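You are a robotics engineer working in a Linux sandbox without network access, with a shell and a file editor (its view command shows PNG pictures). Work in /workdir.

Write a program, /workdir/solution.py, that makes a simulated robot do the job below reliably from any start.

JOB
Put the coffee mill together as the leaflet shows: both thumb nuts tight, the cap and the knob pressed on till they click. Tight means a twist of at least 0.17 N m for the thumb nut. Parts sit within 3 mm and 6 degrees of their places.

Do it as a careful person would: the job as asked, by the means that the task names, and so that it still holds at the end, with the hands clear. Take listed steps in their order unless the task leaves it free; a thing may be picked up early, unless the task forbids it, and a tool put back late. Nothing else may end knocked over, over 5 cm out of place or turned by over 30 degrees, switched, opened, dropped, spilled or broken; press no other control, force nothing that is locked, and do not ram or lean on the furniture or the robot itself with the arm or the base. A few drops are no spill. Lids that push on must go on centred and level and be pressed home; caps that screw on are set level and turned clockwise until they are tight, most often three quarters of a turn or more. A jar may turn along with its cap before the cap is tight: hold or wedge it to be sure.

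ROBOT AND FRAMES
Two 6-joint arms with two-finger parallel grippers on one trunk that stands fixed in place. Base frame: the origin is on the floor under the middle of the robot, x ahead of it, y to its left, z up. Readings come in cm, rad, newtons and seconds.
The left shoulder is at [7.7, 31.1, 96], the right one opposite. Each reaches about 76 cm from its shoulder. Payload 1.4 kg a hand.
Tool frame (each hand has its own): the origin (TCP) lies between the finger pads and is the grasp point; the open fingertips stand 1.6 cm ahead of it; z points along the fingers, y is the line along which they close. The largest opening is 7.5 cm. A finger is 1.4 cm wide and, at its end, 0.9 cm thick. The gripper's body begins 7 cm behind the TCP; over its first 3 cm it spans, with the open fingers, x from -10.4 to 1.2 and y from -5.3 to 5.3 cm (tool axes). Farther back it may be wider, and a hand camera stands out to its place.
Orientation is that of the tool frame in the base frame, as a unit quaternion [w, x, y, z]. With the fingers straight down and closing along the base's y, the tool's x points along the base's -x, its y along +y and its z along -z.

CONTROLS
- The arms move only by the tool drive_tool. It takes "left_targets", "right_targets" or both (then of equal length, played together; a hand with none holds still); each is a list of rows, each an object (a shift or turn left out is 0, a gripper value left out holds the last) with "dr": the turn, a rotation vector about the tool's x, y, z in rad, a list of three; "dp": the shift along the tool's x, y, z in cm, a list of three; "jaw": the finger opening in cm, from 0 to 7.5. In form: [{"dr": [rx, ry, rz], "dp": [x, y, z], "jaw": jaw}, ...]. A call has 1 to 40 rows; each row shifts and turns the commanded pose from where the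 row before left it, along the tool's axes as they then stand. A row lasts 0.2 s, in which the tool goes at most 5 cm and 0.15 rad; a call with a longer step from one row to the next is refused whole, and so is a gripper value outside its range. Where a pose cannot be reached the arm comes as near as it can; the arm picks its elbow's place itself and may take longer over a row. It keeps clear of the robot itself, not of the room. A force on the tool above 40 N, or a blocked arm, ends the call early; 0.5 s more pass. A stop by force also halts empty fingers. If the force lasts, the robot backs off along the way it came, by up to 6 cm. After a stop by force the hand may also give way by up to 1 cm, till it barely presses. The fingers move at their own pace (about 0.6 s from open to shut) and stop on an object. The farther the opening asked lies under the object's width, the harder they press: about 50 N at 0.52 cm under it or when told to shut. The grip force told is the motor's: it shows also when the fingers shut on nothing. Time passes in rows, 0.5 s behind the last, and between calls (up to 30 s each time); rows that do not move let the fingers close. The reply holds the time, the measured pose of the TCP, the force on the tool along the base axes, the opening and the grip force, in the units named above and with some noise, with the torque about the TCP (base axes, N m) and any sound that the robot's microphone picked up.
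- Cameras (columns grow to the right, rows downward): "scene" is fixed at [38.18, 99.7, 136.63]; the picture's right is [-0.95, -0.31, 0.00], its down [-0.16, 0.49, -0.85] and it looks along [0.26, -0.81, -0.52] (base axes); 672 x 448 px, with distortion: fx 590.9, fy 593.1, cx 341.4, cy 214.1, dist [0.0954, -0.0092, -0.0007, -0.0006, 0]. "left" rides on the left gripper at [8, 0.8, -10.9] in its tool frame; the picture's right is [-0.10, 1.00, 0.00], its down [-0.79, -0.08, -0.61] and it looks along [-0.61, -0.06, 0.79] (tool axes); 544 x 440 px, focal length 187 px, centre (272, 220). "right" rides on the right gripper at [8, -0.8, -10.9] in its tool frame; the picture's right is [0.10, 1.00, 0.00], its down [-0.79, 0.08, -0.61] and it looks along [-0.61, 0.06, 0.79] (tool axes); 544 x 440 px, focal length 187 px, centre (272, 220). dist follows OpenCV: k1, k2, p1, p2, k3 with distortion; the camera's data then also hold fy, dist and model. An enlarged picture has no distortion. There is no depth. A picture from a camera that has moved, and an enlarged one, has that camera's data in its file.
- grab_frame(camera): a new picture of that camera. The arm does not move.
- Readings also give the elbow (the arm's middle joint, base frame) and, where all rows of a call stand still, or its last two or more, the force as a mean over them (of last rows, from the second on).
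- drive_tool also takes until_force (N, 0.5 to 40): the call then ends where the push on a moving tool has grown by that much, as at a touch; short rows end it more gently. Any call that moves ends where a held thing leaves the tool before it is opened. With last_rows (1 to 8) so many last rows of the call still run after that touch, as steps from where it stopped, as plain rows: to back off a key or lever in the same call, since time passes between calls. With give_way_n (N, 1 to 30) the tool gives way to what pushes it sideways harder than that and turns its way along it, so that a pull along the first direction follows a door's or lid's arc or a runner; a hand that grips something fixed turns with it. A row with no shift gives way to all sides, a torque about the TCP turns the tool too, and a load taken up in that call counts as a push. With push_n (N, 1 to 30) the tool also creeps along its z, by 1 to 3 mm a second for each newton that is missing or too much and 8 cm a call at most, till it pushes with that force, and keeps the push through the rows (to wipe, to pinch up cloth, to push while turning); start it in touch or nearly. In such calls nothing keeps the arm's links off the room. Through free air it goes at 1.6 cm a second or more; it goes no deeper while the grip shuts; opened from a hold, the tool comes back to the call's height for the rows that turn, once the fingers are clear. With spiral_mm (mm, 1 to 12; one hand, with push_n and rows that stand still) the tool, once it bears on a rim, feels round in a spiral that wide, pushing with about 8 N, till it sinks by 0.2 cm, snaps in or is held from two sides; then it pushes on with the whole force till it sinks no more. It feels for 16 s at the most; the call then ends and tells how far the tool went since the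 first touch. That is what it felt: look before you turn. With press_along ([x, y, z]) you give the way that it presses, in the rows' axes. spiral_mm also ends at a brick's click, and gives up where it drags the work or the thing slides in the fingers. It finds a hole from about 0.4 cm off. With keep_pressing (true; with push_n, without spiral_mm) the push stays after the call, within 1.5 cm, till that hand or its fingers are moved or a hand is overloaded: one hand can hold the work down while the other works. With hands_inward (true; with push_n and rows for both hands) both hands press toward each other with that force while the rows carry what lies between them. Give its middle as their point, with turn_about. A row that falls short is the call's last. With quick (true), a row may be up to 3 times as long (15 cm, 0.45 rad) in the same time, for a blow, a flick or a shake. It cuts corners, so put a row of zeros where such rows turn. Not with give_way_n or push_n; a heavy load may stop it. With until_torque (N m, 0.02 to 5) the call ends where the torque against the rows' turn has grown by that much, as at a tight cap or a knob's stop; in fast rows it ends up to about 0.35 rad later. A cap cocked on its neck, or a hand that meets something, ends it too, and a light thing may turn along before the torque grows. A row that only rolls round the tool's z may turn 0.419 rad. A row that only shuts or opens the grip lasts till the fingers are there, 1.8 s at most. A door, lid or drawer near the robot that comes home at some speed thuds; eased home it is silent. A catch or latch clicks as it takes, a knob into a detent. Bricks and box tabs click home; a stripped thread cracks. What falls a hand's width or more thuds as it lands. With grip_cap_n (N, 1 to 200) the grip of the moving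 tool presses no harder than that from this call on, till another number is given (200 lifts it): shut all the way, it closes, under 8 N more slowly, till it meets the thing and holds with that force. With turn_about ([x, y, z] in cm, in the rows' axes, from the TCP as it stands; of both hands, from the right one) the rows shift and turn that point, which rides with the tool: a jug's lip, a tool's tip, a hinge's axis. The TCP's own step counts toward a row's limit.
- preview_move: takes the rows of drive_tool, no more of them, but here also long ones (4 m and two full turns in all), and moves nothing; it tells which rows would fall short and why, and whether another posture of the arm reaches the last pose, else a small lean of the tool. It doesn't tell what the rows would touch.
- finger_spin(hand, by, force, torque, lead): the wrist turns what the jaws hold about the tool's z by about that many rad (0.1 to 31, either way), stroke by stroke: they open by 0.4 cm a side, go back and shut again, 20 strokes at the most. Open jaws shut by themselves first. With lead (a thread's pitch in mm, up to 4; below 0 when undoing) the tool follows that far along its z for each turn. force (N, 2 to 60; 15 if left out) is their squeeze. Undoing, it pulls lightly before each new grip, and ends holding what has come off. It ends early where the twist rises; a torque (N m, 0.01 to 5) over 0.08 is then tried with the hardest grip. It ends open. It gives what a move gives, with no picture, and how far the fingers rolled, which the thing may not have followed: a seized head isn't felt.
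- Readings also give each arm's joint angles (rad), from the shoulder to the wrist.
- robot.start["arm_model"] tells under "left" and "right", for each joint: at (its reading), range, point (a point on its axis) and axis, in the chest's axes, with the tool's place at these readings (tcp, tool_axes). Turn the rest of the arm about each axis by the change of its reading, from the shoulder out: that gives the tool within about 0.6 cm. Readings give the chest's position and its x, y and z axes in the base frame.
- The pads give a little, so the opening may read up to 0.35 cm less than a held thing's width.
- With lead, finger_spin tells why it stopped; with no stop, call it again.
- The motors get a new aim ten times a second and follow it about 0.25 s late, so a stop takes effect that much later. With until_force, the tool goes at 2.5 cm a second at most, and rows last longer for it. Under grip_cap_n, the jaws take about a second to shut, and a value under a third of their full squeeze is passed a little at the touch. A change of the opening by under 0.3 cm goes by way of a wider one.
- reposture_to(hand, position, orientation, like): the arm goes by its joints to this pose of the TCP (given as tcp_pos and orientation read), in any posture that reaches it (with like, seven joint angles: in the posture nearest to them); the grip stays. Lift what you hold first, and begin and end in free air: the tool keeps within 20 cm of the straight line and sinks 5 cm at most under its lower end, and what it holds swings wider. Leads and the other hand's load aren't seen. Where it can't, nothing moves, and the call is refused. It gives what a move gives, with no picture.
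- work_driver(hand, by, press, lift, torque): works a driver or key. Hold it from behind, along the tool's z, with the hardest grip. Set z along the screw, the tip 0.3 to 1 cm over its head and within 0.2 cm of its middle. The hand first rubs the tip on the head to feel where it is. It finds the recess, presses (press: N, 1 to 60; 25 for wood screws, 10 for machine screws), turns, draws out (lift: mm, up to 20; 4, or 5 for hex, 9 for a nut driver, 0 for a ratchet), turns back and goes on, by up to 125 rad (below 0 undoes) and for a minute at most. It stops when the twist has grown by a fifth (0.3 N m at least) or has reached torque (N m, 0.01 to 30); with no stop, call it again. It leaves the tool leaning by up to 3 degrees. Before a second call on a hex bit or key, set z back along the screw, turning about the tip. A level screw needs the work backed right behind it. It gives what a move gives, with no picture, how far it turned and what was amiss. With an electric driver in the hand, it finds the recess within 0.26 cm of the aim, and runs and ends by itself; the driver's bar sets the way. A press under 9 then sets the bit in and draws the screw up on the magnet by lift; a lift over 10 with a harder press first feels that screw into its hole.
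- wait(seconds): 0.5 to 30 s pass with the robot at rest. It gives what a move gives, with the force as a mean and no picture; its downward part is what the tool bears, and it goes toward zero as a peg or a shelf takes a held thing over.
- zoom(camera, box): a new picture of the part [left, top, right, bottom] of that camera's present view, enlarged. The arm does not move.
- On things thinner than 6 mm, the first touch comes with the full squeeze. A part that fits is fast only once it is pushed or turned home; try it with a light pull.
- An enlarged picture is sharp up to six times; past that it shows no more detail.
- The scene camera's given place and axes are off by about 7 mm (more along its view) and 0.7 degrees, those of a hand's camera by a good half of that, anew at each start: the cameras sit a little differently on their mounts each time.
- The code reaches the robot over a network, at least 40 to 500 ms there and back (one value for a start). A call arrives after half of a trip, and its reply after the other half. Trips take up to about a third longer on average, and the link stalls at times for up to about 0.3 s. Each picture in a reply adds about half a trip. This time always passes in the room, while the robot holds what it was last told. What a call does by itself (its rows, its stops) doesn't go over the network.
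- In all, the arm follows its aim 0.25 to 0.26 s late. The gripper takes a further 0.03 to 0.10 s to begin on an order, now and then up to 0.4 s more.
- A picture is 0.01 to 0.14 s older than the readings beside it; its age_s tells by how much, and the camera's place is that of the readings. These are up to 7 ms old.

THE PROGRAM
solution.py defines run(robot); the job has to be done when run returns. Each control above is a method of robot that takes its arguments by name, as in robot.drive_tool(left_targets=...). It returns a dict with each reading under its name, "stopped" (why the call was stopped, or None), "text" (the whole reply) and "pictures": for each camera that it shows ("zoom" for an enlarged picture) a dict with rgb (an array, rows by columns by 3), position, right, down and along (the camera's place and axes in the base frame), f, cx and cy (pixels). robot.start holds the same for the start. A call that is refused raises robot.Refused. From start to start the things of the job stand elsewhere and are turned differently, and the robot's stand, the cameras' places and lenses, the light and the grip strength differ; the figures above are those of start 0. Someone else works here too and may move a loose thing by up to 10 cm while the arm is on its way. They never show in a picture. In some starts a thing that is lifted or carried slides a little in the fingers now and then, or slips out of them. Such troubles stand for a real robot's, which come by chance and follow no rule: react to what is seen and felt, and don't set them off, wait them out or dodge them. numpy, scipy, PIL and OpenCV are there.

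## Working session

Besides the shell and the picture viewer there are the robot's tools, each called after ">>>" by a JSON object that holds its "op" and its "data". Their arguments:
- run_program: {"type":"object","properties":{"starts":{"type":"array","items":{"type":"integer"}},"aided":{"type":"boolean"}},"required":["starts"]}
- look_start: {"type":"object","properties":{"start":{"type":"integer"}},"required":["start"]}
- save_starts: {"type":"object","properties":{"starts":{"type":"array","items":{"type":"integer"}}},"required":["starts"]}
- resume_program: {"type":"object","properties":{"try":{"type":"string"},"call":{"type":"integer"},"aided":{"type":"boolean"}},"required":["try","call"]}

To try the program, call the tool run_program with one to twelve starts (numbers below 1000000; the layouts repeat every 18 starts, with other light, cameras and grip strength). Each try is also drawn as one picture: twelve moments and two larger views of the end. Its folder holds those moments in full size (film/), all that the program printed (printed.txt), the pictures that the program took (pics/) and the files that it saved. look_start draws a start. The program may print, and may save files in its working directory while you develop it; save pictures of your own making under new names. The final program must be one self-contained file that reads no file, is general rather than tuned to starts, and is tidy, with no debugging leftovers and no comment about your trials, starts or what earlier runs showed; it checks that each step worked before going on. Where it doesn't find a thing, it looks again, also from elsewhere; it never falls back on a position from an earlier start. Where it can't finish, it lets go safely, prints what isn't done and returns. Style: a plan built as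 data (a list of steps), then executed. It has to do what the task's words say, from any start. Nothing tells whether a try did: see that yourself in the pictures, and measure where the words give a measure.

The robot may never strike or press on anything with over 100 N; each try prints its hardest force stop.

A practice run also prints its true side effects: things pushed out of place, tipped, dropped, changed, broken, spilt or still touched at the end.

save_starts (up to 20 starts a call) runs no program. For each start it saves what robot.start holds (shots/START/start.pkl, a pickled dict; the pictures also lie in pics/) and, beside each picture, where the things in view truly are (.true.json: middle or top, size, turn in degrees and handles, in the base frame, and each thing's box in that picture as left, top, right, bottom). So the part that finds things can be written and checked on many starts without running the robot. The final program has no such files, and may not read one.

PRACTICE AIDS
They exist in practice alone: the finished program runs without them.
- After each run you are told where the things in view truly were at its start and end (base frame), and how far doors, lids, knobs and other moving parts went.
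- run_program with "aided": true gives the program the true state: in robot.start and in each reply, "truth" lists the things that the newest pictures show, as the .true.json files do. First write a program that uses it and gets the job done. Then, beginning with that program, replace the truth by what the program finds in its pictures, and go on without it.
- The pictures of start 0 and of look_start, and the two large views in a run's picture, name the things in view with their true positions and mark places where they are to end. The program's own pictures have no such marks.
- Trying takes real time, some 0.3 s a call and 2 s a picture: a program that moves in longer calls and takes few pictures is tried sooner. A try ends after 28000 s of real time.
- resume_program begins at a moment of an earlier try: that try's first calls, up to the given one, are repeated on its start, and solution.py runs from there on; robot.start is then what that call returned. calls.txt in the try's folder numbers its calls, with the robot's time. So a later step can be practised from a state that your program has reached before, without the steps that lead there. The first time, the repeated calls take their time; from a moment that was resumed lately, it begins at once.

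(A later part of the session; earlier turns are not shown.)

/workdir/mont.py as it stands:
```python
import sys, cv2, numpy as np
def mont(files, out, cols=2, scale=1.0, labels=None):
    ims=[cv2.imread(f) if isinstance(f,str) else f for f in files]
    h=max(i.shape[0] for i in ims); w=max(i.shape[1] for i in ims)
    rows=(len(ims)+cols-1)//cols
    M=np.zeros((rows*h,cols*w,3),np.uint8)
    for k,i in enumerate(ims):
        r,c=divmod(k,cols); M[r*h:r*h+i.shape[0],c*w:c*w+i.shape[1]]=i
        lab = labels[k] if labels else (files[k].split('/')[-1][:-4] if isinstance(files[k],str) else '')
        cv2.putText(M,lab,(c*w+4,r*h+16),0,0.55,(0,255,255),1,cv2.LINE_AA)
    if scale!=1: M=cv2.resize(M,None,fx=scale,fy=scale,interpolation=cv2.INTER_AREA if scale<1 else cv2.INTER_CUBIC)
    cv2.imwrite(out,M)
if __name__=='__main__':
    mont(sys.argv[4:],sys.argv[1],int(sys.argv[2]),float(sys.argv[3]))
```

```bash
cd /workdir; cut -c1-260 runs/003_start0/printed.txt | head -90
```

```text
left cmd [ 45.  25. 100.] err [-3.4   3.62 -0.07] rot [-0.34 -0.57 -0.11] F [-1.5, 0.6, -0.2] None 2.5 [] 2.49
clock: 2.5
left_tcp_pos: [41.6, 28.62, 99.93]
left_orientation: [0.005, 0.001, 1.0, -0.003]
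left_wrist_force: [-1.5, 0.6, -0.2]
left_ft_torque: [-0.01, 0.0, -0.01]
left_grip_width: 7.53
left_gripper_force: 0.0
left_joint angles: [0.033, 0.518, 0.0, 1.091, 1.524, 1.566, 0.031]
left_elbow: [20.85, 29.92, 118.99]
left hand out of reach, approached as far as the arm can: row 9 (row 9: joint 4 at its end (1 is at the shoulder); short by 2.0 cm and 0.0 rad)
right_tcp_pos: [26.31, -45.97, 102.41]
right_orientation: [-0.001, 0.001, 1.0, -0.007]
right_wrist_force: [0.1, -0.5, 0.4]
right_ft_torque: [-0.02, 0.03, -0.03]
right_grip_width: 7.48
right_gripper_force: 0.0
right_joint angles: [-0.567, 0.091, 0.0, 1.555, 1.489, 1.585, -0.565]
right_elbow: [9.65, -32.41, 122.15]
left joints allow a turn about the tool's z of: [2.094, -2.094]
chest position: [-0.01, -0.02, 96.01]
chest axes: [[1.0, 0.0, 0.0], [0.0, 1.0, 0.0], [0.0, 0.0, 1.0]]
left cmd [ 45.  25. 100.] err [-3.4   3.62 -0.07] rot [-0.34 -0.57 -0.11] F [-1.7, -0.1, -0.9] None 3.5 [] 1.09
left cmd [ 45.  25. 100.] err [-3.39  3.62 -0.07] rot [-0.34 -0.57 -0.11] F [-1.7, -0.9, -0.7] None 4.6 [] 1.05
left cmd [ 45.  25. 100.] err [-3.39  3.61 -0.07] rot [-0.34 -0.57 -0.11] F [-1.5, 0.7, -0.9] None 5.7 [] 1.06
left cmd [51.6 11.5 96. ] err [-7.95 12.61  2.55] rot [-0.34 -0.46 -0.23] F [-1.6, -0.1, -0.9] None 6.9 [] 2.15
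taken dict_keys(['stopped', 'text', 'taken', 'pictures'])
left cmd [51.7 11.5 96. ] err [-8.04 12.6   2.55] rot [-0.34 -0.46 -0.23] F [-1.4, 0.5, 0.0] None 8.6 [] 1.26
left cmd [51.8 11.5 96. ] err [-7.91 12.59  2.47] rot [-0.34 -0.57 -0.23] F [-2.1, 0.9, -1.0] None 9.6 [] 0.99
left cmd [51.9 11.5 96. ] err [-8.01 12.59  2.47] rot [-0.34 -0.57 -0.23] F [-1.7, 0.3, -0.7] None 10.7 [] 0.97
left cmd [52.  11.5 96. ] err [-7.93 12.61  2.4 ] rot [-0.34 -0.57 -0.23] F [-2.1, 0.0, -0.6] None 11.8 [] 1.18
left cmd [52.1 11.5 96. ] err [-8.01 12.62  2.4 ] rot [-0.34 -0.69 -0.11] F [-1.4, 0.1, -0.6] None 12.8 [] 1.84
left cmd [52.2 11.5 96. ] err [-7.97 12.59  2.27] rot [-0.34 -0.46 -0.11] F [-1.7, 0.8, -0.6] None 13.9 [] 1.01
left cmd [52.3 11.5 96. ] err [-7.9  12.65  2.11] rot [-0.34 -0.92 -0.11] F [-0.1, 0.1, -0.8] None 15.0 [] 0.88
left cmd [52.4 11.5 96. ] err [-7.99 12.64  2.12] rot [-0.34 -1.03 -0.11] F [-0.6, 1.7, -0.4] None 16.0 [] 0.82
left cmd [52.3 11.5 96. ] err [-7.88 12.64  2.12] rot [-0.34 -1.03 -0.11] F [-0.2, 0.3, -0.3] None 17.1 [] 0.98
left cmd [52.2 11.5 96. ] err [-7.79 12.62  2.12] rot [-0.34 -1.03 -0.11] F [-1.4, 0.0, 0.3] None 18.2 [] 1.62
left cmd [52.1 11.5 96. ] err [-7.7  12.57  2.15] rot [-0.34 -1.03 -0.23] F [0.5, -0.5, 1.0] None 19.2 [] 0.92
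left cmd [52.  11.5 96. ] err [-7.75 12.63  1.97] rot [-0.34 -0.46 -0.11] F [-0.1, -0.1, 0.1] None 20.3 [] 0.92
left cmd [51.9 11.5 96. ] err [-7.65 12.63  1.98] rot [-0.34 -0.46 -0.23] F [0.7, -0.3, 0.9] None 21.4 [] 0.94
left cmd [51.8 11.5 96. ] err [-7.6  12.61  1.94] rot [-0.34 -0.34 -0.23] F [2.5, 0.5, 0.8] None 22.4 [] 0.97
left cmd [51.7 11.5 96. ] err [-7.6  12.59  1.89] rot [-0.34 -0.23 -0.23] F [2.2, -0.2, 1.2] None 23.5 [] 1.77
left cmd [51.6 11.5 96. ] err [-7.73 12.62  1.9 ] rot [-0.23  0.   -0.23] F [1.9, 1.2, 0.6] None 24.6 [] 1.16
left cmd [51.5 11.5 96. ] err [-7.71 12.62  1.89] rot [-0.23  0.   -0.23] F [0.8, 0.6, 0.9] None 25.6 [] 1.17
left cmd [51.4 11.5 96. ] err [-7.61 12.62  1.89] rot [-0.23  0.   -0.23] F [1.4, 0.0, 0.4] None 26.7 [] 1.04
left cmd [51.4 11.6 96. ] err [-7.59 12.6   1.86] rot [-0.23  0.   -0.11] F [1.6, -0.2, 1.5] None 27.8 [] 1.02
left cmd [51.4 11.7 96. ] err [-7.6  12.57  1.83] rot [-0.23  0.11  0.  ] F [1.7, 0.3, 0.4] None 28.8 [] 1.56
left cmd [51.4 11.8 96. ] err [-7.64 12.52  1.87] rot [-0.23  0.11 -0.11] F [2.7, 0.2, 1.4] None 29.9 [] 1.03
left cmd [51.4 11.9 96. ] err [-7.64 12.42  1.87] rot [-0.23  0.11 -0.11] F [1.8, 0.0, 0.4] None 30.9 [] 0.93
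left cmd [51.4 12.  96. ] err [-7.73 12.44  1.88] rot [-0.23  0.23 -0.11] F [1.4, -0.3, 1.2] None 32.0 [] 1.11
left cmd [51.4 12.1 96. ] err [-7.72 12.45  1.87] rot [-0.23  0.23 -0.11] F [1.6, -0.2, 0.4] None 33.1 [] 1.06
left cmd [51.4 12.2 96. ] err [-7.72 12.42  1.87] rot [-0.23  0.23 -0.11] F [0.6, 0.4, 1.3] None 34.1 [] 1.65
left cmd [51.4 12.3 96. ] err [-7.71 12.41  1.88] rot [-0.23  0.23 -0.11] F [2.7, 0.0, 0.7] None 35.2 [] 0.97
left cmd [51.4 12.2 96. ] err [-7.71 12.51  1.88] rot [-0.23  0.23 -0.11] F [0.2, -0.5, 0.4] None 36.3 [] 1.01
left cmd [51.4 12.1 96. ] err [-7.72 12.58  1.88] rot [-0.23  0.23 -0.11] F [0.4, 0.0, -0.3] None 37.3 [] 1.0
left cmd [51.4 12.  96. ] err [-7.71 12.64  1.89] rot [-0.23  0.23 -0.11] F [-0.7, -0.2, -0.1] None 38.4 [] 1.03
left cmd [51.4 11.9 96. ] err [-7.73 12.66  1.89] rot [-0.23  0.11 -0.23] F [0.1, 0.6, 0.1] None 39.5 [] 1.66
left cmd [51.4 11.8 96. ] err [-7.73 12.72  1.89] rot [-0.23  0.23 -0.34] F [0.0, -0.1, 0.3] None 40.5 [] 1.07
left cmd [51.4 11.7 96. ] err [-7.74 12.73  1.9 ] rot [-0.23  0.11 -0.23] F [0.8, 0.0, 1.5] None 41.6 [] 1.05
left cmd [51.4 11.6 96. ] err [-7.74 12.83  1.91] rot [-0.23  0.11 -0.23] F [0.6, -0.2, 0.3] None 42.7 [] 1.06
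left cmd [51.4 11.5 96. ] err [-7.76 12.84  1.9 ] rot [-0.23  0.11 -0.23] F [0.9, 0.6, 0.7] None 43.7 [] 1.17
left cmd [51.4 11.4 96. ] err [-7.77 12.85  1.89] rot [-0.23  0.11 -0.34] F [1.2, 0.1, 0.4] None 44.8 [] 1.83
left cmd [51.4 11.3 96. ] err [-7.77 12.86  1.89] rot [-0.23  0.11 -0.34] F [0.0, -0.5, 0.9] None 45.9 [] 1.02
left cmd [51.4 11.3 96.1] err [-7.8  12.79  1.83] rot [-0.23  0.11 -0.34] F [0.0, 0.4, -0.3] None 46.9 [] 1.34
left cmd [51.4 11.3 96.2] err [-7.74 12.76  1.85] rot [-0.34  0.   -0.34] F [-1.1, 1.0, -1.0] None 48.0 [] 1.0
left cmd [51.4 11.3 96.3] err [-7.74 12.75  1.76] rot [-0.34 -0.11 -0.23] F [-1.0, 0.1, -0.9] None 49.1 [] 1.12
left cmd [51.4 11.3 96.4] err [-7.73 12.76  1.77] rot [-0.34 -0.11 -0.23] F [-1.4, -0.5, -0.7] None 50.1 [] 1.75
left cmd [51.4 11.3 96.5] err [-7.73 12.75  1.67] rot [-0.34 -0.11 -0.34] F [-0.5, 0.1, -0.8] None 51.2 [] 0.98
left cmd [51.4 11.3 96.6] err [-7.81 12.73  1.61] rot [-0.23  0.   -0.23] F [-0.8, -0.6, -0.7] None 52.3 [] 1.01
left cmd [51.4 11.3 96.7] err [-7.8  12.75  1.52] rot [-0.11 -0.11  0.11] F [0.6, 1.1, 0.2] None 53.3 [] 0.96
left cmd [51.4 11.3 96.8] err [-7.8  12.76  1.43] rot [-0.11 -0.11  0.11] F [0.0, 0.0, -0.6] None 54.4 [] 1.02
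left cmd [51.4 11.3 96.7] err [-7.8  12.72  1.53] rot [-0.11 -0.11  0.23] F [0.5, 0.0, -0.1] None 55.5 [] 1.53
left cmd [51.4 11.3 96.6] err [-7.8  12.72  1.64] rot [-0.11 -0.11  0.23] F [0.7, 0.4, -0.2] None 56.5 [] 1.23
left cmd [51.4 11.3 96.5] err [-7.8  12.69  1.74] rot [-0.11 -0.11  0.23] F [0.4, 0.9, -0.5] None 57.6 [] 1.18
left cmd [51.4 11.3 96.4] err [-7.81 12.68  1.84] rot [-0.11 -0.11  0.23] F [0.3, 0.0, -1.3] None 58.7 [] 1.02
left cmd [51.4 11.3 96.3] err [-7.8  12.71  1.95] rot [-0.11 -0.11  0.23] F [-0.5, -0.3, 0.0] None 59.7 [] 1.05
left cmd [51.4 11.3 96.2] err [-7.8  12.68  2.05] rot [-0.11 -0.11  0.23] F [1.1, 0.8, -0.1] None 60.8 [] 1.94
left cmd [51.4 11.3 96.1] err [-7.8  12.71  2.14] rot [-0.11 -0.11  0.23] F [0.8, -0.7, -0.1] None 61.9 [] 0.95
left cmd [51.4 11.3 96. ] err [-7.74 12.72  2.2 ] rot [-0.23 -0.23  0.23] F [1.1, -0.3, 1.0] None 62.9 [] 1.27
left cmd [51.4 11.3 95.9] err [-7.79 12.71  2.1 ] rot [-0.11  0.    0.23] F [-0.1, -0.4, 0.3] None 64.0 [] 0.95
left cmd [51.4 11.3 95.8] err [-7.7  12.64  2.13] rot [-0.23 -0.23  0.23] F [1.2, -0.4, 0.3] None 65.1 [] 1.24
left cmd [42.  11.5 90. ] err [-7.34 12.68  1.89] rot [-0.23  0.    0.11] F [1.3, -0.4, 0.0] None 67.3 [] 1.67
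left cmd [ 42.   11.5 100. ] err [-7.77 12.66  1.86] rot [-0.23 -0.23  0.11] F [-0.2, 0.5, -1.6] None 69.2 [] 1.67
left cmd [54. 38. 95.] err [-11.65   4.51   3.62] rot [ 0.57 -0.8   0.46] F [-1.7, -0.4, -0.8] None 71.5 [] 2.13
right cmd [ 52. -18.  92.] err [-2.97 -3.32  1.53] rot [ 0.46 -1.95 -0.11] F [-4.0, -0.7, -1.3] None 75.0 [] 3.47
{'stopped': None, 'text': 'left hand would fall short: row 1 (row 1: joint 4 at its end (1 is at the shoulder); short by 29.7 cm and 0.0 rad; no clear posture reaches the last pose from here)', 'left hand would fall short': 'row 1 (row 1: joint 4 at its end (1
```

View /workdir/runs/003_start0/film.png

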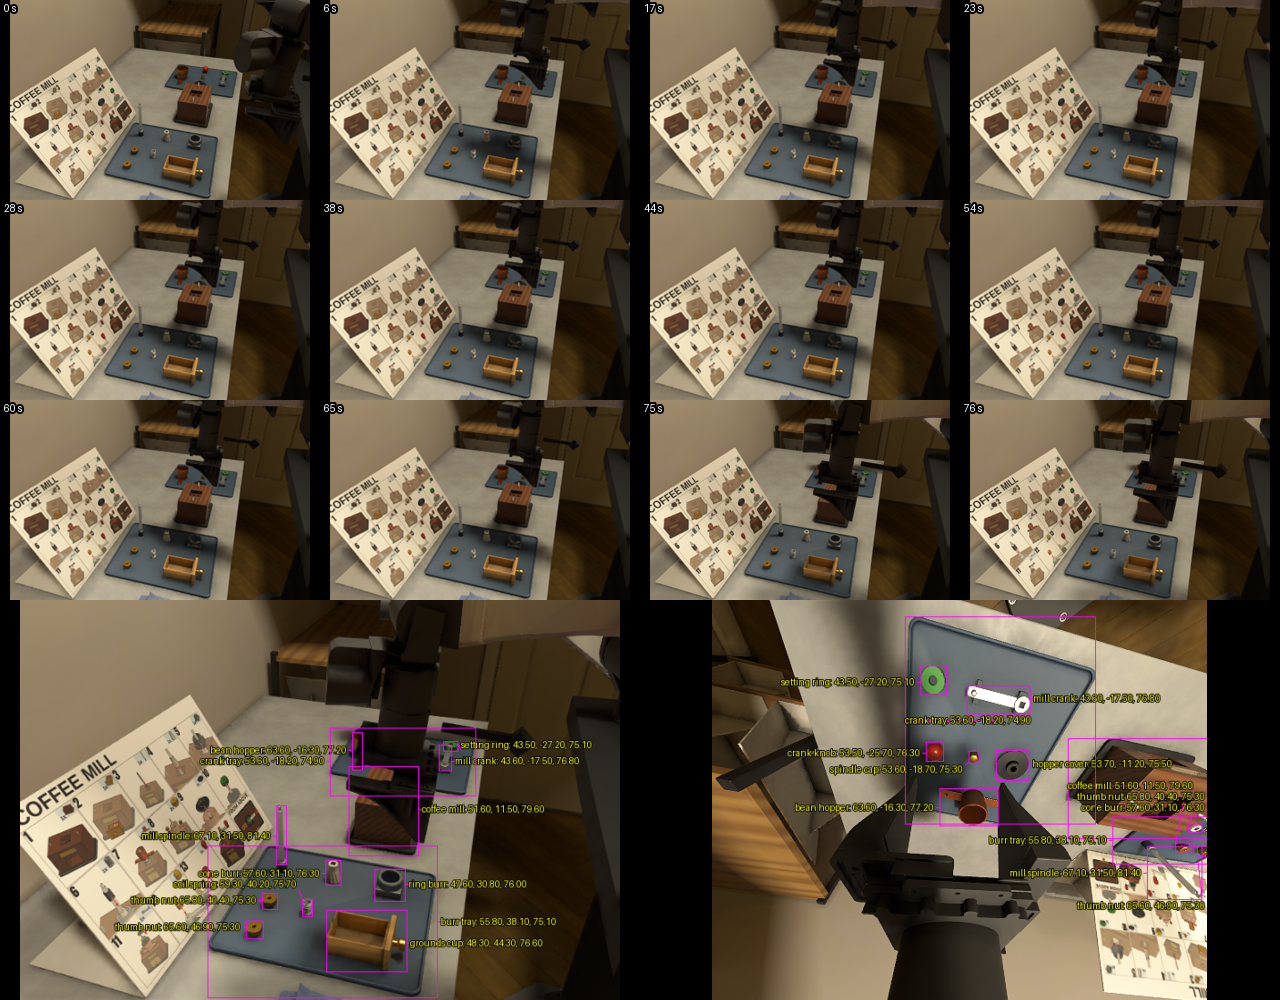

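```bash
cd /workdir; ls runs/003_start0/pics; cat runs/003_start0/pics/002_zoom.json; python mont.py pics/a.png 3 1 runs/003_start0/pics/00{1_left,2_zoom,5_left,6_left,7_right}.png
cat > kin.py <<'EOF'
import numpy as np
from scipy.spatial.transform import Rotation as Rot
def unit(v): return v/np.linalg.norm(v)
def rotvec(v): return Rot.from_rotvec(v).as_matrix()
class Kin:
    def __init__(s, model, chest):
        keep=[0,1,3,4,5,6]
        s.at=np.array(model['at'])[keep]; s.range=np.array(model['range'])[keep]
        s.pt=np.array(model['point'])[keep]+chest
        s.ax=np.array([unit(np.array(model['axis'][k])) for k in keep])
        s.tcp=np.array(model['tcp'])+chest
        s.R0=Rot.from_matrix(np.array(model['tool_axes']).T).as_matrix()
    def fk(s,q):
        R=np.eye(3); t=np.zeros(3); pts=[]; axs=[]
        for k in range(6):
            p=R@s.pt[k]+t; a=R@s.ax[k]; pts.append(p); axs.append(a)
            Q=rotvec(a*(q[k]-s.at[k])); R=Q@R; t=Q@(t-p)+p
        return R@s.tcp+t, R@s.R0, np.array(pts), np.array(axs)
    def ik(s,p,R,q0=None):
        q=s.at.copy() if q0 is None else q0.copy()
        for it in range(60):
            pp,RR,pts,axs=s.fk(q)
            e=np.r_[p-pp,20*Rot.from_matrix(R@RR.T).as_rotvec()]
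            if np.linalg.norm(e)<0.02: break
            J=np.r_[np.cross(axs,pp-pts).T,20*axs.T]
            dq=np.linalg.solve(J.T@J+0.5*np.eye(6),J.T@e)
            q=np.clip(q+dq*min(1,0.4/np.abs(dq).max()),s.range[:,0],s.range[:,1])
        return q,np.linalg.norm(e)
def tool(head,tilt):
    return Rot.from_euler('ZY',[head,-tilt],degrees=True).as_matrix()@np.diag([-1.,1,-1])
EOF
python - <<'EOF'
import pickle, numpy as np
from kin import *
np.set_printoptions(precision=2,suppress=True,linewidth=200)
s=pickle.load(open('shots/0/start.pkl','rb'))
K=Kin(s['arm_model']['left'],np.array([0,0,96.]))
p,R,_,_=K.fk(np.array([0.033, 0.518, 1.091, 1.524, 1.566, 0.031])); print(p,R)
print(tool(0,30))
for z in [76,80,85,90,95,100]:
    row=[]
    for tilt in [0,10,20,25,30,35,40,45,60]:
        q=None; best=0
        for r in np.arange(30,80,0.5):
            q,e=K.ik(np.array([6+r,30,z]),tool(0,tilt),q)
            if e<0.05: best=r
            elif best: break
        row.append(best)
    print(z,np.array(row))
EOF
```

```text
000_left.json
000_left.png
000_right.json
000_right.png
000_scene.json
000_scene.png
007_left.json
007_left.png
008_zoom.json
008_zoom.png
074_left.json
074_left.png
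075_zoom.json
075_zoom.png
077_left.json
077_left.png
081_left.json
081_left.png
083_right.json
083_right.png
084_scene.json
084_scene.png
[41.57 28.61 99.93] [[-1.    0.    0.01]
 [ 0.    1.   -0.01]
 [-0.01 -0.01 -1.  ]]
[[-0.87  0.    0.5 ]
 [ 0.    1.    0.  ]
 [-0.5   0.   -0.87]]
76 [49.  53.  57.5 59.5 61.5 63.5 65.5 67.5 72. ]
80 [48.5 52.5 57.  59.  61.  63.5 65.5 67.  72. ]
85 [47.5 51.5 56.  58.  60.  62.5 64.5 66.5 72. ]
90 [45.  50.  54.5 56.5 59.  61.  63.  65.5 71. ]
95 [41.5 47.5 52.  54.5 56.5 59.  61.5 63.5 70. ]
100 [35.5 43.5 49.  51.5 54.  56.5 59.  61.5 68. ]cat: runs/003_start0/pics/002_zoom.json: No such file or directory
[ WARN:0@0.024] global loadsave.cpp:275 findDecoder imread_('runs/003_start0/pics/001_left.png'): can't open/read file: check file path/integrity
[ WARN:0@0.024] global loadsave.cpp:275 findDecoder imread_('runs/003_start0/pics/002_zoom.png'): can't open/read file: check file path/integrity
[ WARN:0@0.024] global loadsave.cpp:275 findDecoder imread_('runs/003_start0/pics/005_left.png'): can't open/read file: check file path/integrity
[ WARN:0@0.024] global loadsave.cpp:275 findDecoder imread_('runs/003_start0/pics/006_left.png'): can't open/read file: check file path/integrity
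[ WARN:0@0.024] global loadsave.cpp:275 findDecoder imread_('runs/003_start0/pics/007_right.png'): can't open/read file: check file path/integrity
Traceback (most recent call last):
  File "/workdir/mont.py", line 14, in <module>
    mont(sys.argv[4:],sys.argv[1],int(sys.argv[2]),float(sys.argv[3]))
    ~~~~^^^^^^^^^^^^^^^^^^^^^^^^^^^^^^^^^^^^^^^^^^^^^^^^^^^^^^^^^^^^^^
  File "/workdir/mont.py", line 4, in mont
    h=max(i.shape[0] for i in ims); w=max(i.shape[1] for i in ims)
  File "/workdir/mont.py", line 4, in <genexpr>
    h=max(i.shape[0] for i in ims); w=max(i.shape[1] for i in ims)
          ^^^^^^^
AttributeError: 'NoneType' object has no attribute 'shape'
```

View /workdir/pics/a.png

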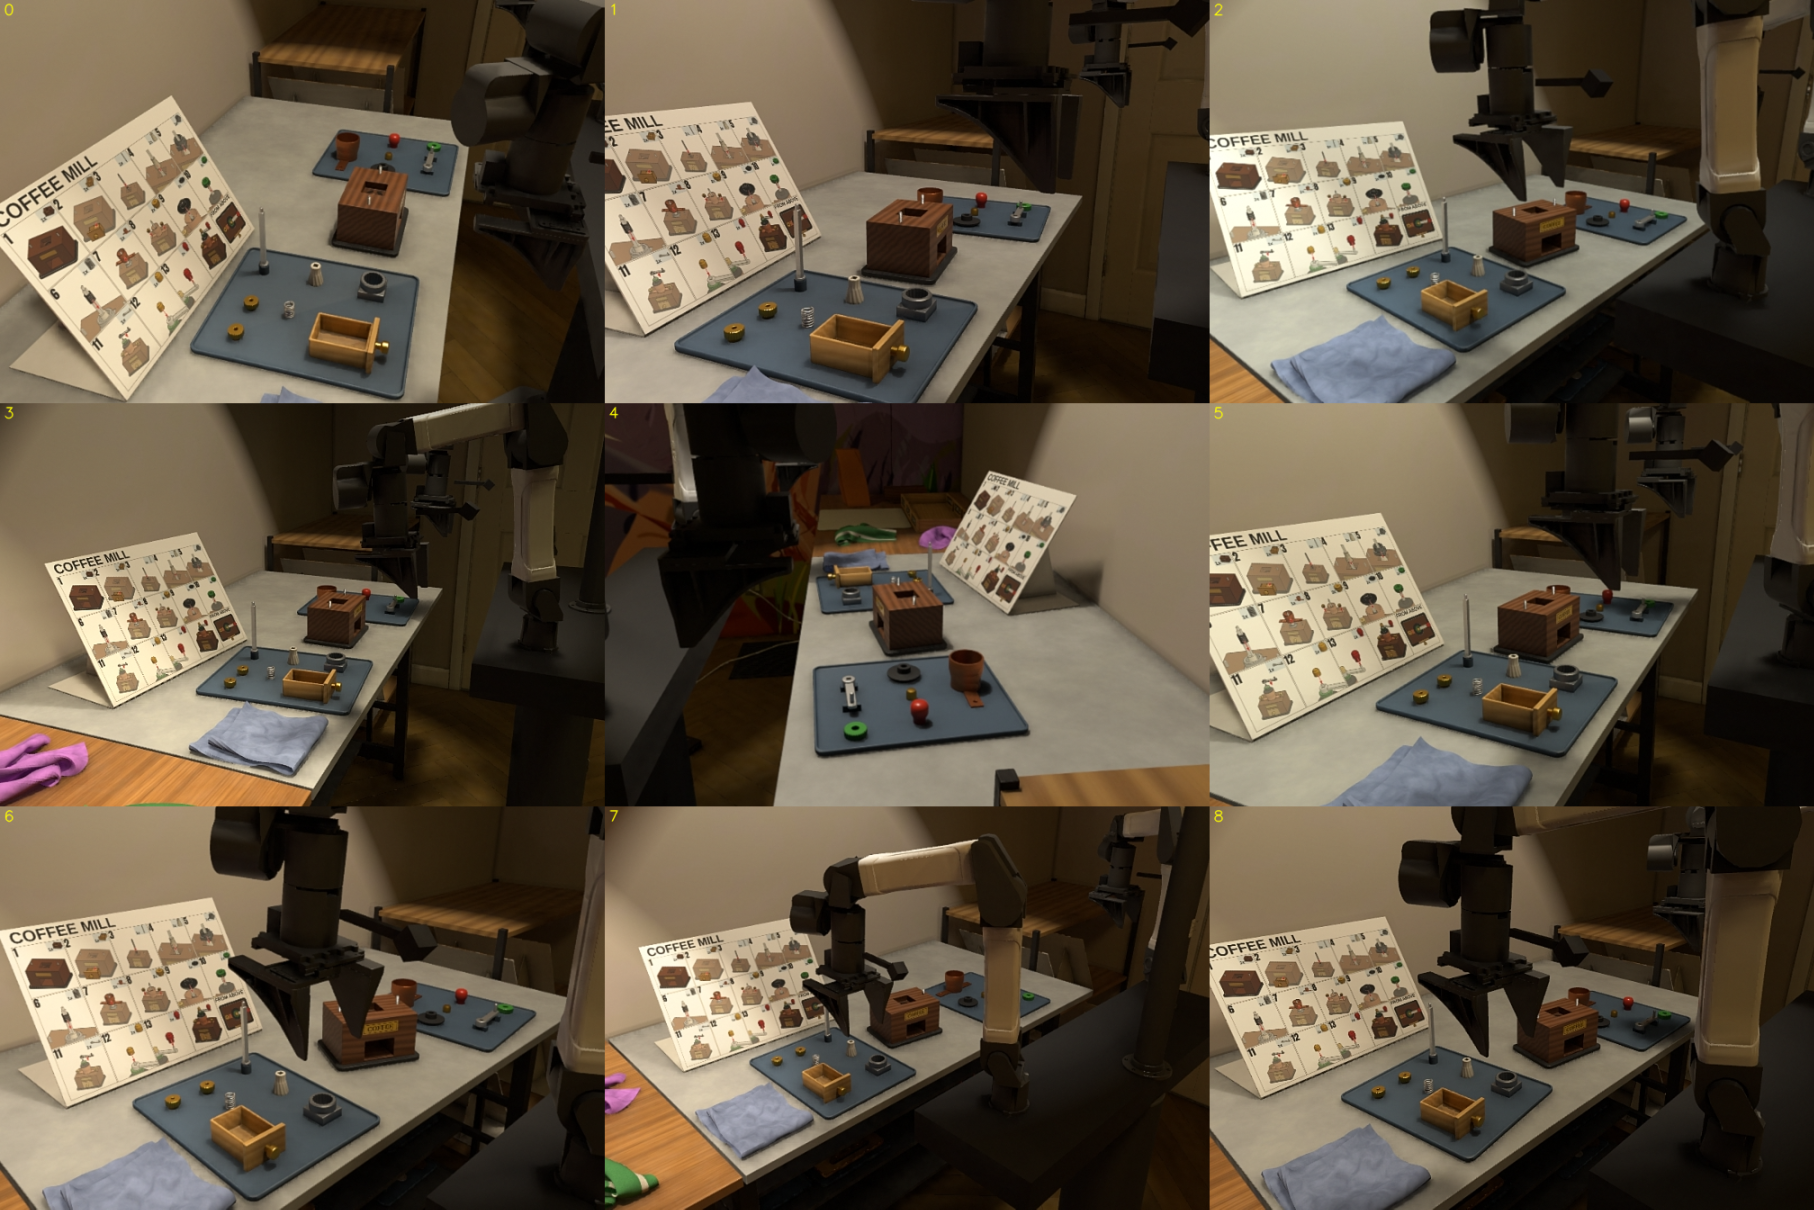

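```bash
cd /workdir; python mont.py pics/a.png 3 1 runs/003_start0/pics/{007_left,008_zoom,077_left,081_left,083_right}.png; cat runs/003_start0/pics/008_zoom.json; echo
python - <<'EOF'
import pickle, json, numpy as np
np.set_printoptions(precision=1,suppress=True,linewidth=200)
T={}
for i in range(18):
    th={}
    for c in ['scene','left','right']:
        for t in json.load(open(f'shots/{i}/pics/000_{c}.true.json'))['things']:
            th[(t['name'],tuple(t['centre']))]=t
    T[i]=list(th.values())
    g=lambda n:[t for t in T[i] if t['name']==n]
    L=np.array([6,30]);R=np.array([6,-30])
    m=g('coffee mill')[0]; c=np.array(m['centre'][:2]); a=np.radians(m['yaw']); u=np.array([np.cos(a),np.sin(a)])
    d=lambda p,B:round(float(np.linalg.norm(np.array(p[:2])-B)),1)
    az=lambda p,B:round(float(np.degrees(np.arctan2(p[1]-B[1],p[0]-B[0]))))
    print(i,'mill L',d(c,L),az(c,L),'R',d(c,R),az(c,R),'yaw',m['yaw']+90,'studs L',d(c-6*u,L),d(c+6*u,L),'R',d(c+6*u,R),'nuts',[d(t['centre'],L) for t in g('thumb nut')],'spindle',d(g('mill spindle')[0]['centre'],L),'hopper',d(g('bean hopper')[0]['centre'],R),az(g('bean hopper')[0]['centre'],R))
pickle.dump(T,open('truth0.pkl','wb'))
EOF
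```

```text
{"position": [35.48, 25.0, 109.43], "right": [0.1026, 0.9947, -0.0048], "down": [0.7818, -0.0776, 0.6187], "along": [0.6151, -0.0672, -0.7856], "f": 507.4, "cx": 272.0, "cy": 407.4, "age_s": 0.033}
0 mill L 49.2 -22 R 61.7 42 yaw 1.0 studs L 47.2 51.9 R 57.9 nuts [61.9, 60.7] spindle 61.1 hopper 59.2 13
1 mill L 51.1 -17 R 66.5 43 yaw 7.0 studs L 49.0 53.8 R 63.2 nuts [60.7, 59.1] spindle 59.3 hopper 60.3 16
2 mill L 48.7 -19 R 63.4 44 yaw -10.0 studs L 48.1 50.0 R 58.7 nuts [57.5, 55.8] spindle 55.6 hopper 56.0 15
3 mill L 51.4 -24 R 61.3 40 yaw 1.0 studs L 49.1 54.1 R 57.7 nuts [59.6, 58.6] spindle 59.4 hopper 60.6 16
4 mill L 50.5 -24 R 60.6 40 yaw 9.0 studs L 47.5 54.1 R 57.7 nuts [54.8, 53.7] spindle 54.6 hopper 56.4 18
5 mill L 49.7 -22 R 62.3 42 yaw -4.0 studs L 48.2 51.8 R 58.1 nuts [54.2, 52.8] spindle 53.3 hopper 55.0 19
6 mill L 55.0 -27 R 60.0 35 yaw -27.0 studs L 55.3 55.4 R 54.8 nuts [59.1, 57.9] spindle 58.4 hopper 59.2 10
7 mill L 53.3 -23 R 62.8 39 yaw -10.0 studs L 52.3 55.0 R 58.5 nuts [58.7, 57.6] spindle 58.3 hopper 59.1 9
8 mill L 53.8 -30 R 57.5 36 yaw -8.0 studs L 51.9 56.3 R 53.5 nuts [59.4, 59.4] spindle 61.5 hopper 58.6 11
9 mill L 49.0 -22 R 61.3 42 yaw 7.0 studs L 46.4 52.2 R 58.0 nuts [57.2, 55.7] spindle 55.8 hopper 56.6 14
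10 mill L 48.2 -19 R 63.3 44 yaw 12.0 studs L 45.4 51.6 R 60.3 nuts [55.5, 53.7] spindle 53.5 hopper 58.9 16
11 mill L 48.5 -18 R 64.3 44 yaw -3.0 studs L 47.3 50.5 R 60.0 nuts [55.9, 54.3] spindle 54.3 hopper 58.0 14
12 mill L 47.2 -17 R 64.8 46 yaw 18.0 studs L 44.0 50.8 R 62.3 nuts [59.2, 57.0] spindle 56.2 hopper 59.2 19
13 mill L 47.4 -19 R 63.1 45 yaw 0.0 studs L 45.8 49.7 R 59.1 nuts [57.6, 55.9] spindle 55.7 hopper 55.9 14
14 mill L 51.3 -25 R 60.4 40 yaw -1.0 studs L 49.2 54.0 R 56.7 nuts [60.2, 58.7] spindle 58.9 hopper 61.2 7
15 mill L 53.2 -29 R 58.1 36 yaw 10.0 studs L 49.7 57.1 R 55.6 nuts [58.5, 57.6] spindle 58.7 hopper 59.3 10
16 mill L 54.7 -30 R 57.8 35 yaw -1.0 studs L 52.1 57.8 R 54.5 nuts [58.3, 58.4] spindle 60.7 hopper 58.4 10
17 mill L 45.3 -13 R 66.8 49 yaw 11.0 studs L 43.2 48.0 R 63.3 nuts [57.6, 55.2] spindle 54.1 hopper 57.3 22
```

View /workdir/pics/a.png

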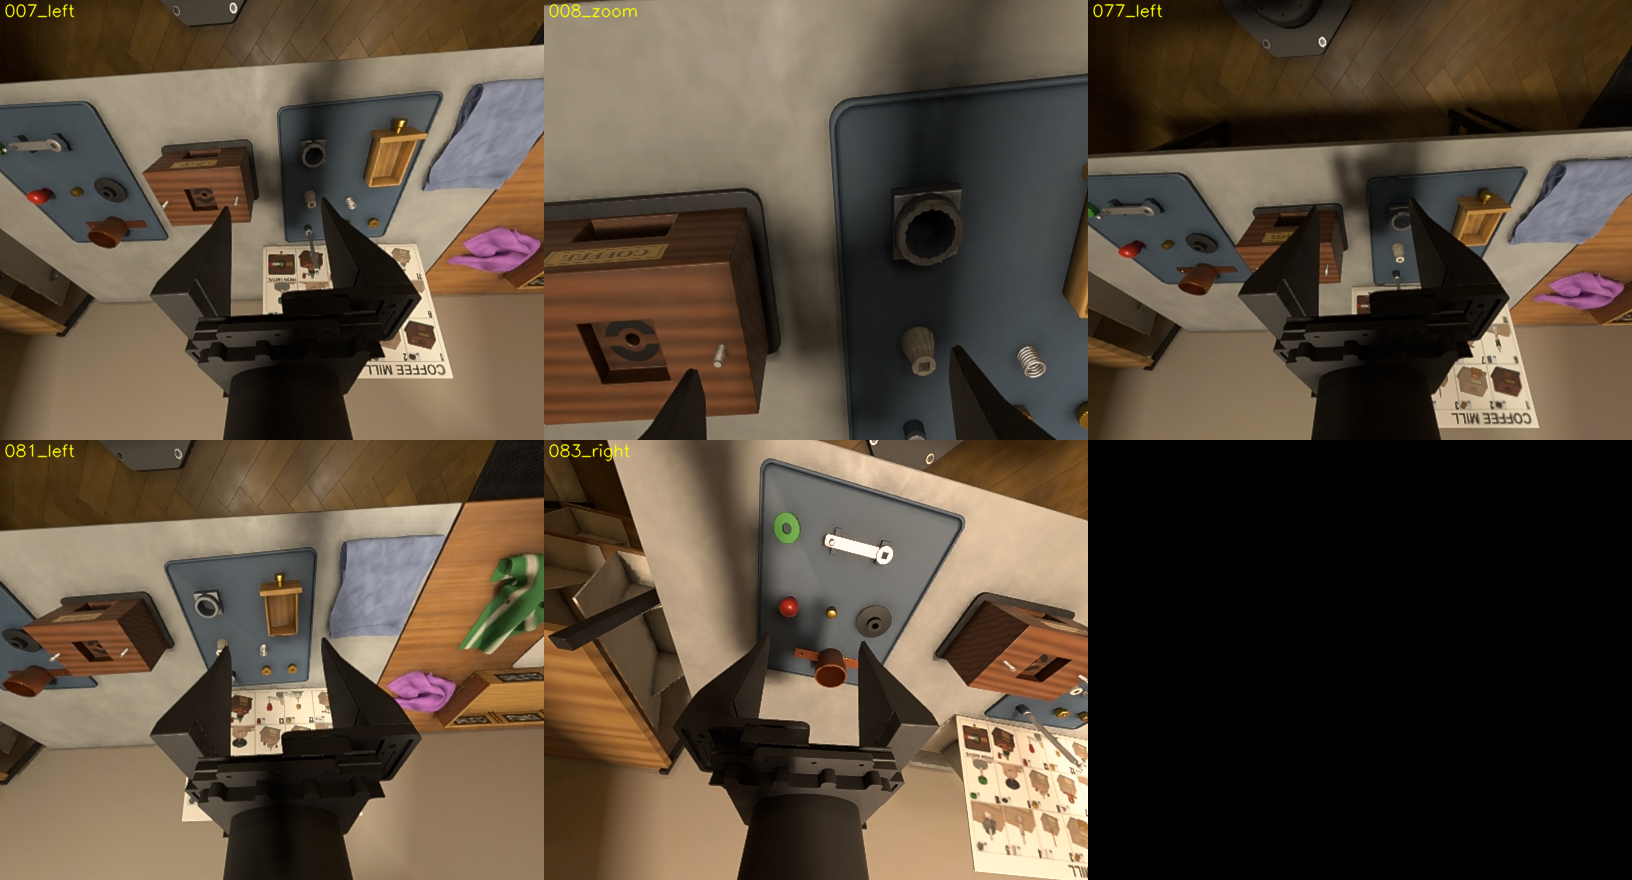

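```bash
cd /workdir; cat > dev0.py <<'EOF'
import numpy as np, time, json
from kin import *
def quat_R(q): return Rot.from_quat([q[1],q[2],q[3],q[0]]).as_matrix()
class Arm:
    def __init__(s,robot,h):
        s.r=robot; s.h=h; s.take(robot.start); s.cp=s.p.copy(); s.cR=s.R.copy()
        s.K=Kin(robot.start['arm_model'][h],np.array([0,0,96.])) if 'arm_model' in robot.start else None
        s.base=np.array([6,30 if h=='left' else -30.])
    def take(s,r):
        s.p=np.array(r[s.h+'_tcp_pos'],float); s.R=quat_R(r[s.h+'_orientation']); s.last=r
    def az(s,p): return np.degrees(np.arctan2(p[1]-s.base[1],p[0]-s.base[0]))
    def go(s,p,R=None,step=4.0,hold=1,n=None,jaw=None,**kw):
        R=s.cR if R is None else R
        p=np.array(p,float)
        rv=Rot.from_matrix(s.cR.T@R).as_rotvec()
        n=n or max(1,int(np.ceil(max(np.linalg.norm(p-s.cp)/step,np.linalg.norm(rv)/0.14))))
        rows=[]; Rk=s.cR
        for k in range(n):
            rows.append(dict(dp=(Rk.T@(p-s.cp)/n).tolist(),dr=(rv/n).tolist())); Rk=Rk@Rot.from_rotvec(rv/n).as_matrix()
        rows+=[dict(dp=[0,0,0])]*hold
        if jaw is not None: rows[0]['jaw']=jaw
        t=time.time()
        r=s.r.drive_tool(**{s.h+'_targets':rows},**kw)
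        s.cp=p; s.cR=R; s.take(r)
        short=[l for l in r['text'].split('\n') if 'reach' in l]
        print(s.h,'cmd',p.round(2),'err',(s.p-p).round(2),'rot',np.degrees(Rot.from_matrix(s.R@R.T).as_rotvec()).round(2),'F',r[s.h+'_wrist_force'],r['stopped'],r['clock'],round(time.time()-t,2),short)
        if short or r['stopped']: s.cp=s.p.copy(); s.cR=s.R.copy()
        return r
    def pix(s,c):
        sg=1 if s.h=='left' else -1
        C=s.p+s.R@np.array([8,0.8*sg,-10.9]); Rc=np.array([[-.1*sg,1,0],[-.79,-.08*sg,-.61],[-.61,-.06*sg,.79]])@s.R.T
        x=Rc@(np.array(c)-C); return np.array([272,220])+186.8*x[:2]/x[2], x[2]
    def zoom(s,c,rad):
        uv,d=s.pix(c); h=max(36.7,186.8*rad/d); w=h*544/440
        uv=np.clip(uv,[w,h],[544-w,440-h])
        return s.r.zoom(camera=s.h,box=[float(uv[0]-w),float(uv[1]-h),float(uv[0]+w),float(uv[1]+h)])
EOF
cat > solution.py <<'EOF'
import sys; sys.path.insert(0,'/workdir')
from dev0 import *
import pickle
def run(robot):
    t0=time.time(); print('wall',t0)
    T=pickle.load(open('/workdir/truth0.pkl','rb'))
    x=robot.start['pictures']['scene']['position']
    i=[k for k in range(18) if np.allclose(pickle.load(open(f'/workdir/shots/{k}/start.pkl','rb'))['pictures']['scene']['position'],x,atol=.01)][0]
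    g=lambda n:[t for t in T[i] if t['name']==n][0]
    L=Arm(robot,'left'); R=Arm(robot,'right')
    def view(A,name,tilt,dh,off,rad,up=None):
        t=g(name); c=np.array(t['centre']); R_=tool(A.az(c)+dh,tilt)
        p=np.array([c[0],c[1],t['foot_top_z'][1]])+off
        q,e=A.K.ik(p,R_)
        if e>0.1: print('skip',name,tilt); return
        A.go([A.cp[0],A.cp[1],max(A.cp[2],up or 84,p[2])])
        A.go([p[0],p[1],A.cp[2]],R_); A.go(p)
        print('VIEW',name,tilt)
        robot.grab_frame(camera=A.h); A.zoom(c+([0,0,4] if name=='coffee mill' else 0),rad)
    L.go([40,42,92],tool(10,25))
    view(L,'grounds cup',5,0,[0,0,5],7.5)
    view(L,'grounds cup',30,-35,[0,0,5],7.5)
    view(L,'thumb nut',35,0,[0,0,4],2.5)
    view(L,'coil spring',35,0,[0,0,4],2.5)
    view(L,'cone burr',35,0,[-1,0,3.5],3)
    view(L,'cone burr',15,0,[-1,0,3.5],3)
    view(L,'ring burr',35,0,[0,0,3.5],3.5)
    view(L,'ring burr',0,0,[3,0,3.5],3.5)
    view(L,'mill spindle',35,0,[-6,0,-2],8)
    c=np.array(g('mill spindle')['centre']); L.zoom(c+[0,0,6],2); L.zoom(c-[0,0,5],2)
    L.go(L.cp+[-8,0,6])
    view(L,'coffee mill',20,0,[0,0,4],9,90)
    c=np.array(g('coffee mill')['centre']); L.zoom(c+[0,0,3],3)
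    view(L,'coffee mill',35,20,[-9,0,-1],9,90)
    view(L,'coffee mill',20,0,[5,-2,4],4,90)
    L.go([40,35,94],tool(0,25))
    R.go([40,-30,92],tool(10,25))
    view(R,'mill crank',0,0,[1,0,4],6)
    view(R,'mill crank',35,0,[0,0,4],6)
    view(R,'setting ring',35,0,[0,0,4],3)
    view(R,'setting ring',0,0,[2,0,4],3)
    view(R,'crank knob',35,0,[0,0,3.5],3)
    view(R,'spindle cap',35,0,[0,0,5],2)
    view(R,'hopper cover',35,-10,[0,0,4],4)
    view(R,'hopper cover',10,-10,[0,0,4],4)
    view(R,'bean hopper',40,-10,[0,0,4],8,85)
    c=np.array(g('bean hopper')['centre']); R.zoom(c,4)
    view(R,'bean hopper',30,-10,[1,0,9],8,85)
    print('wall',time.time(),time.time()-t0)
EOF
```

```text
(no output)
```

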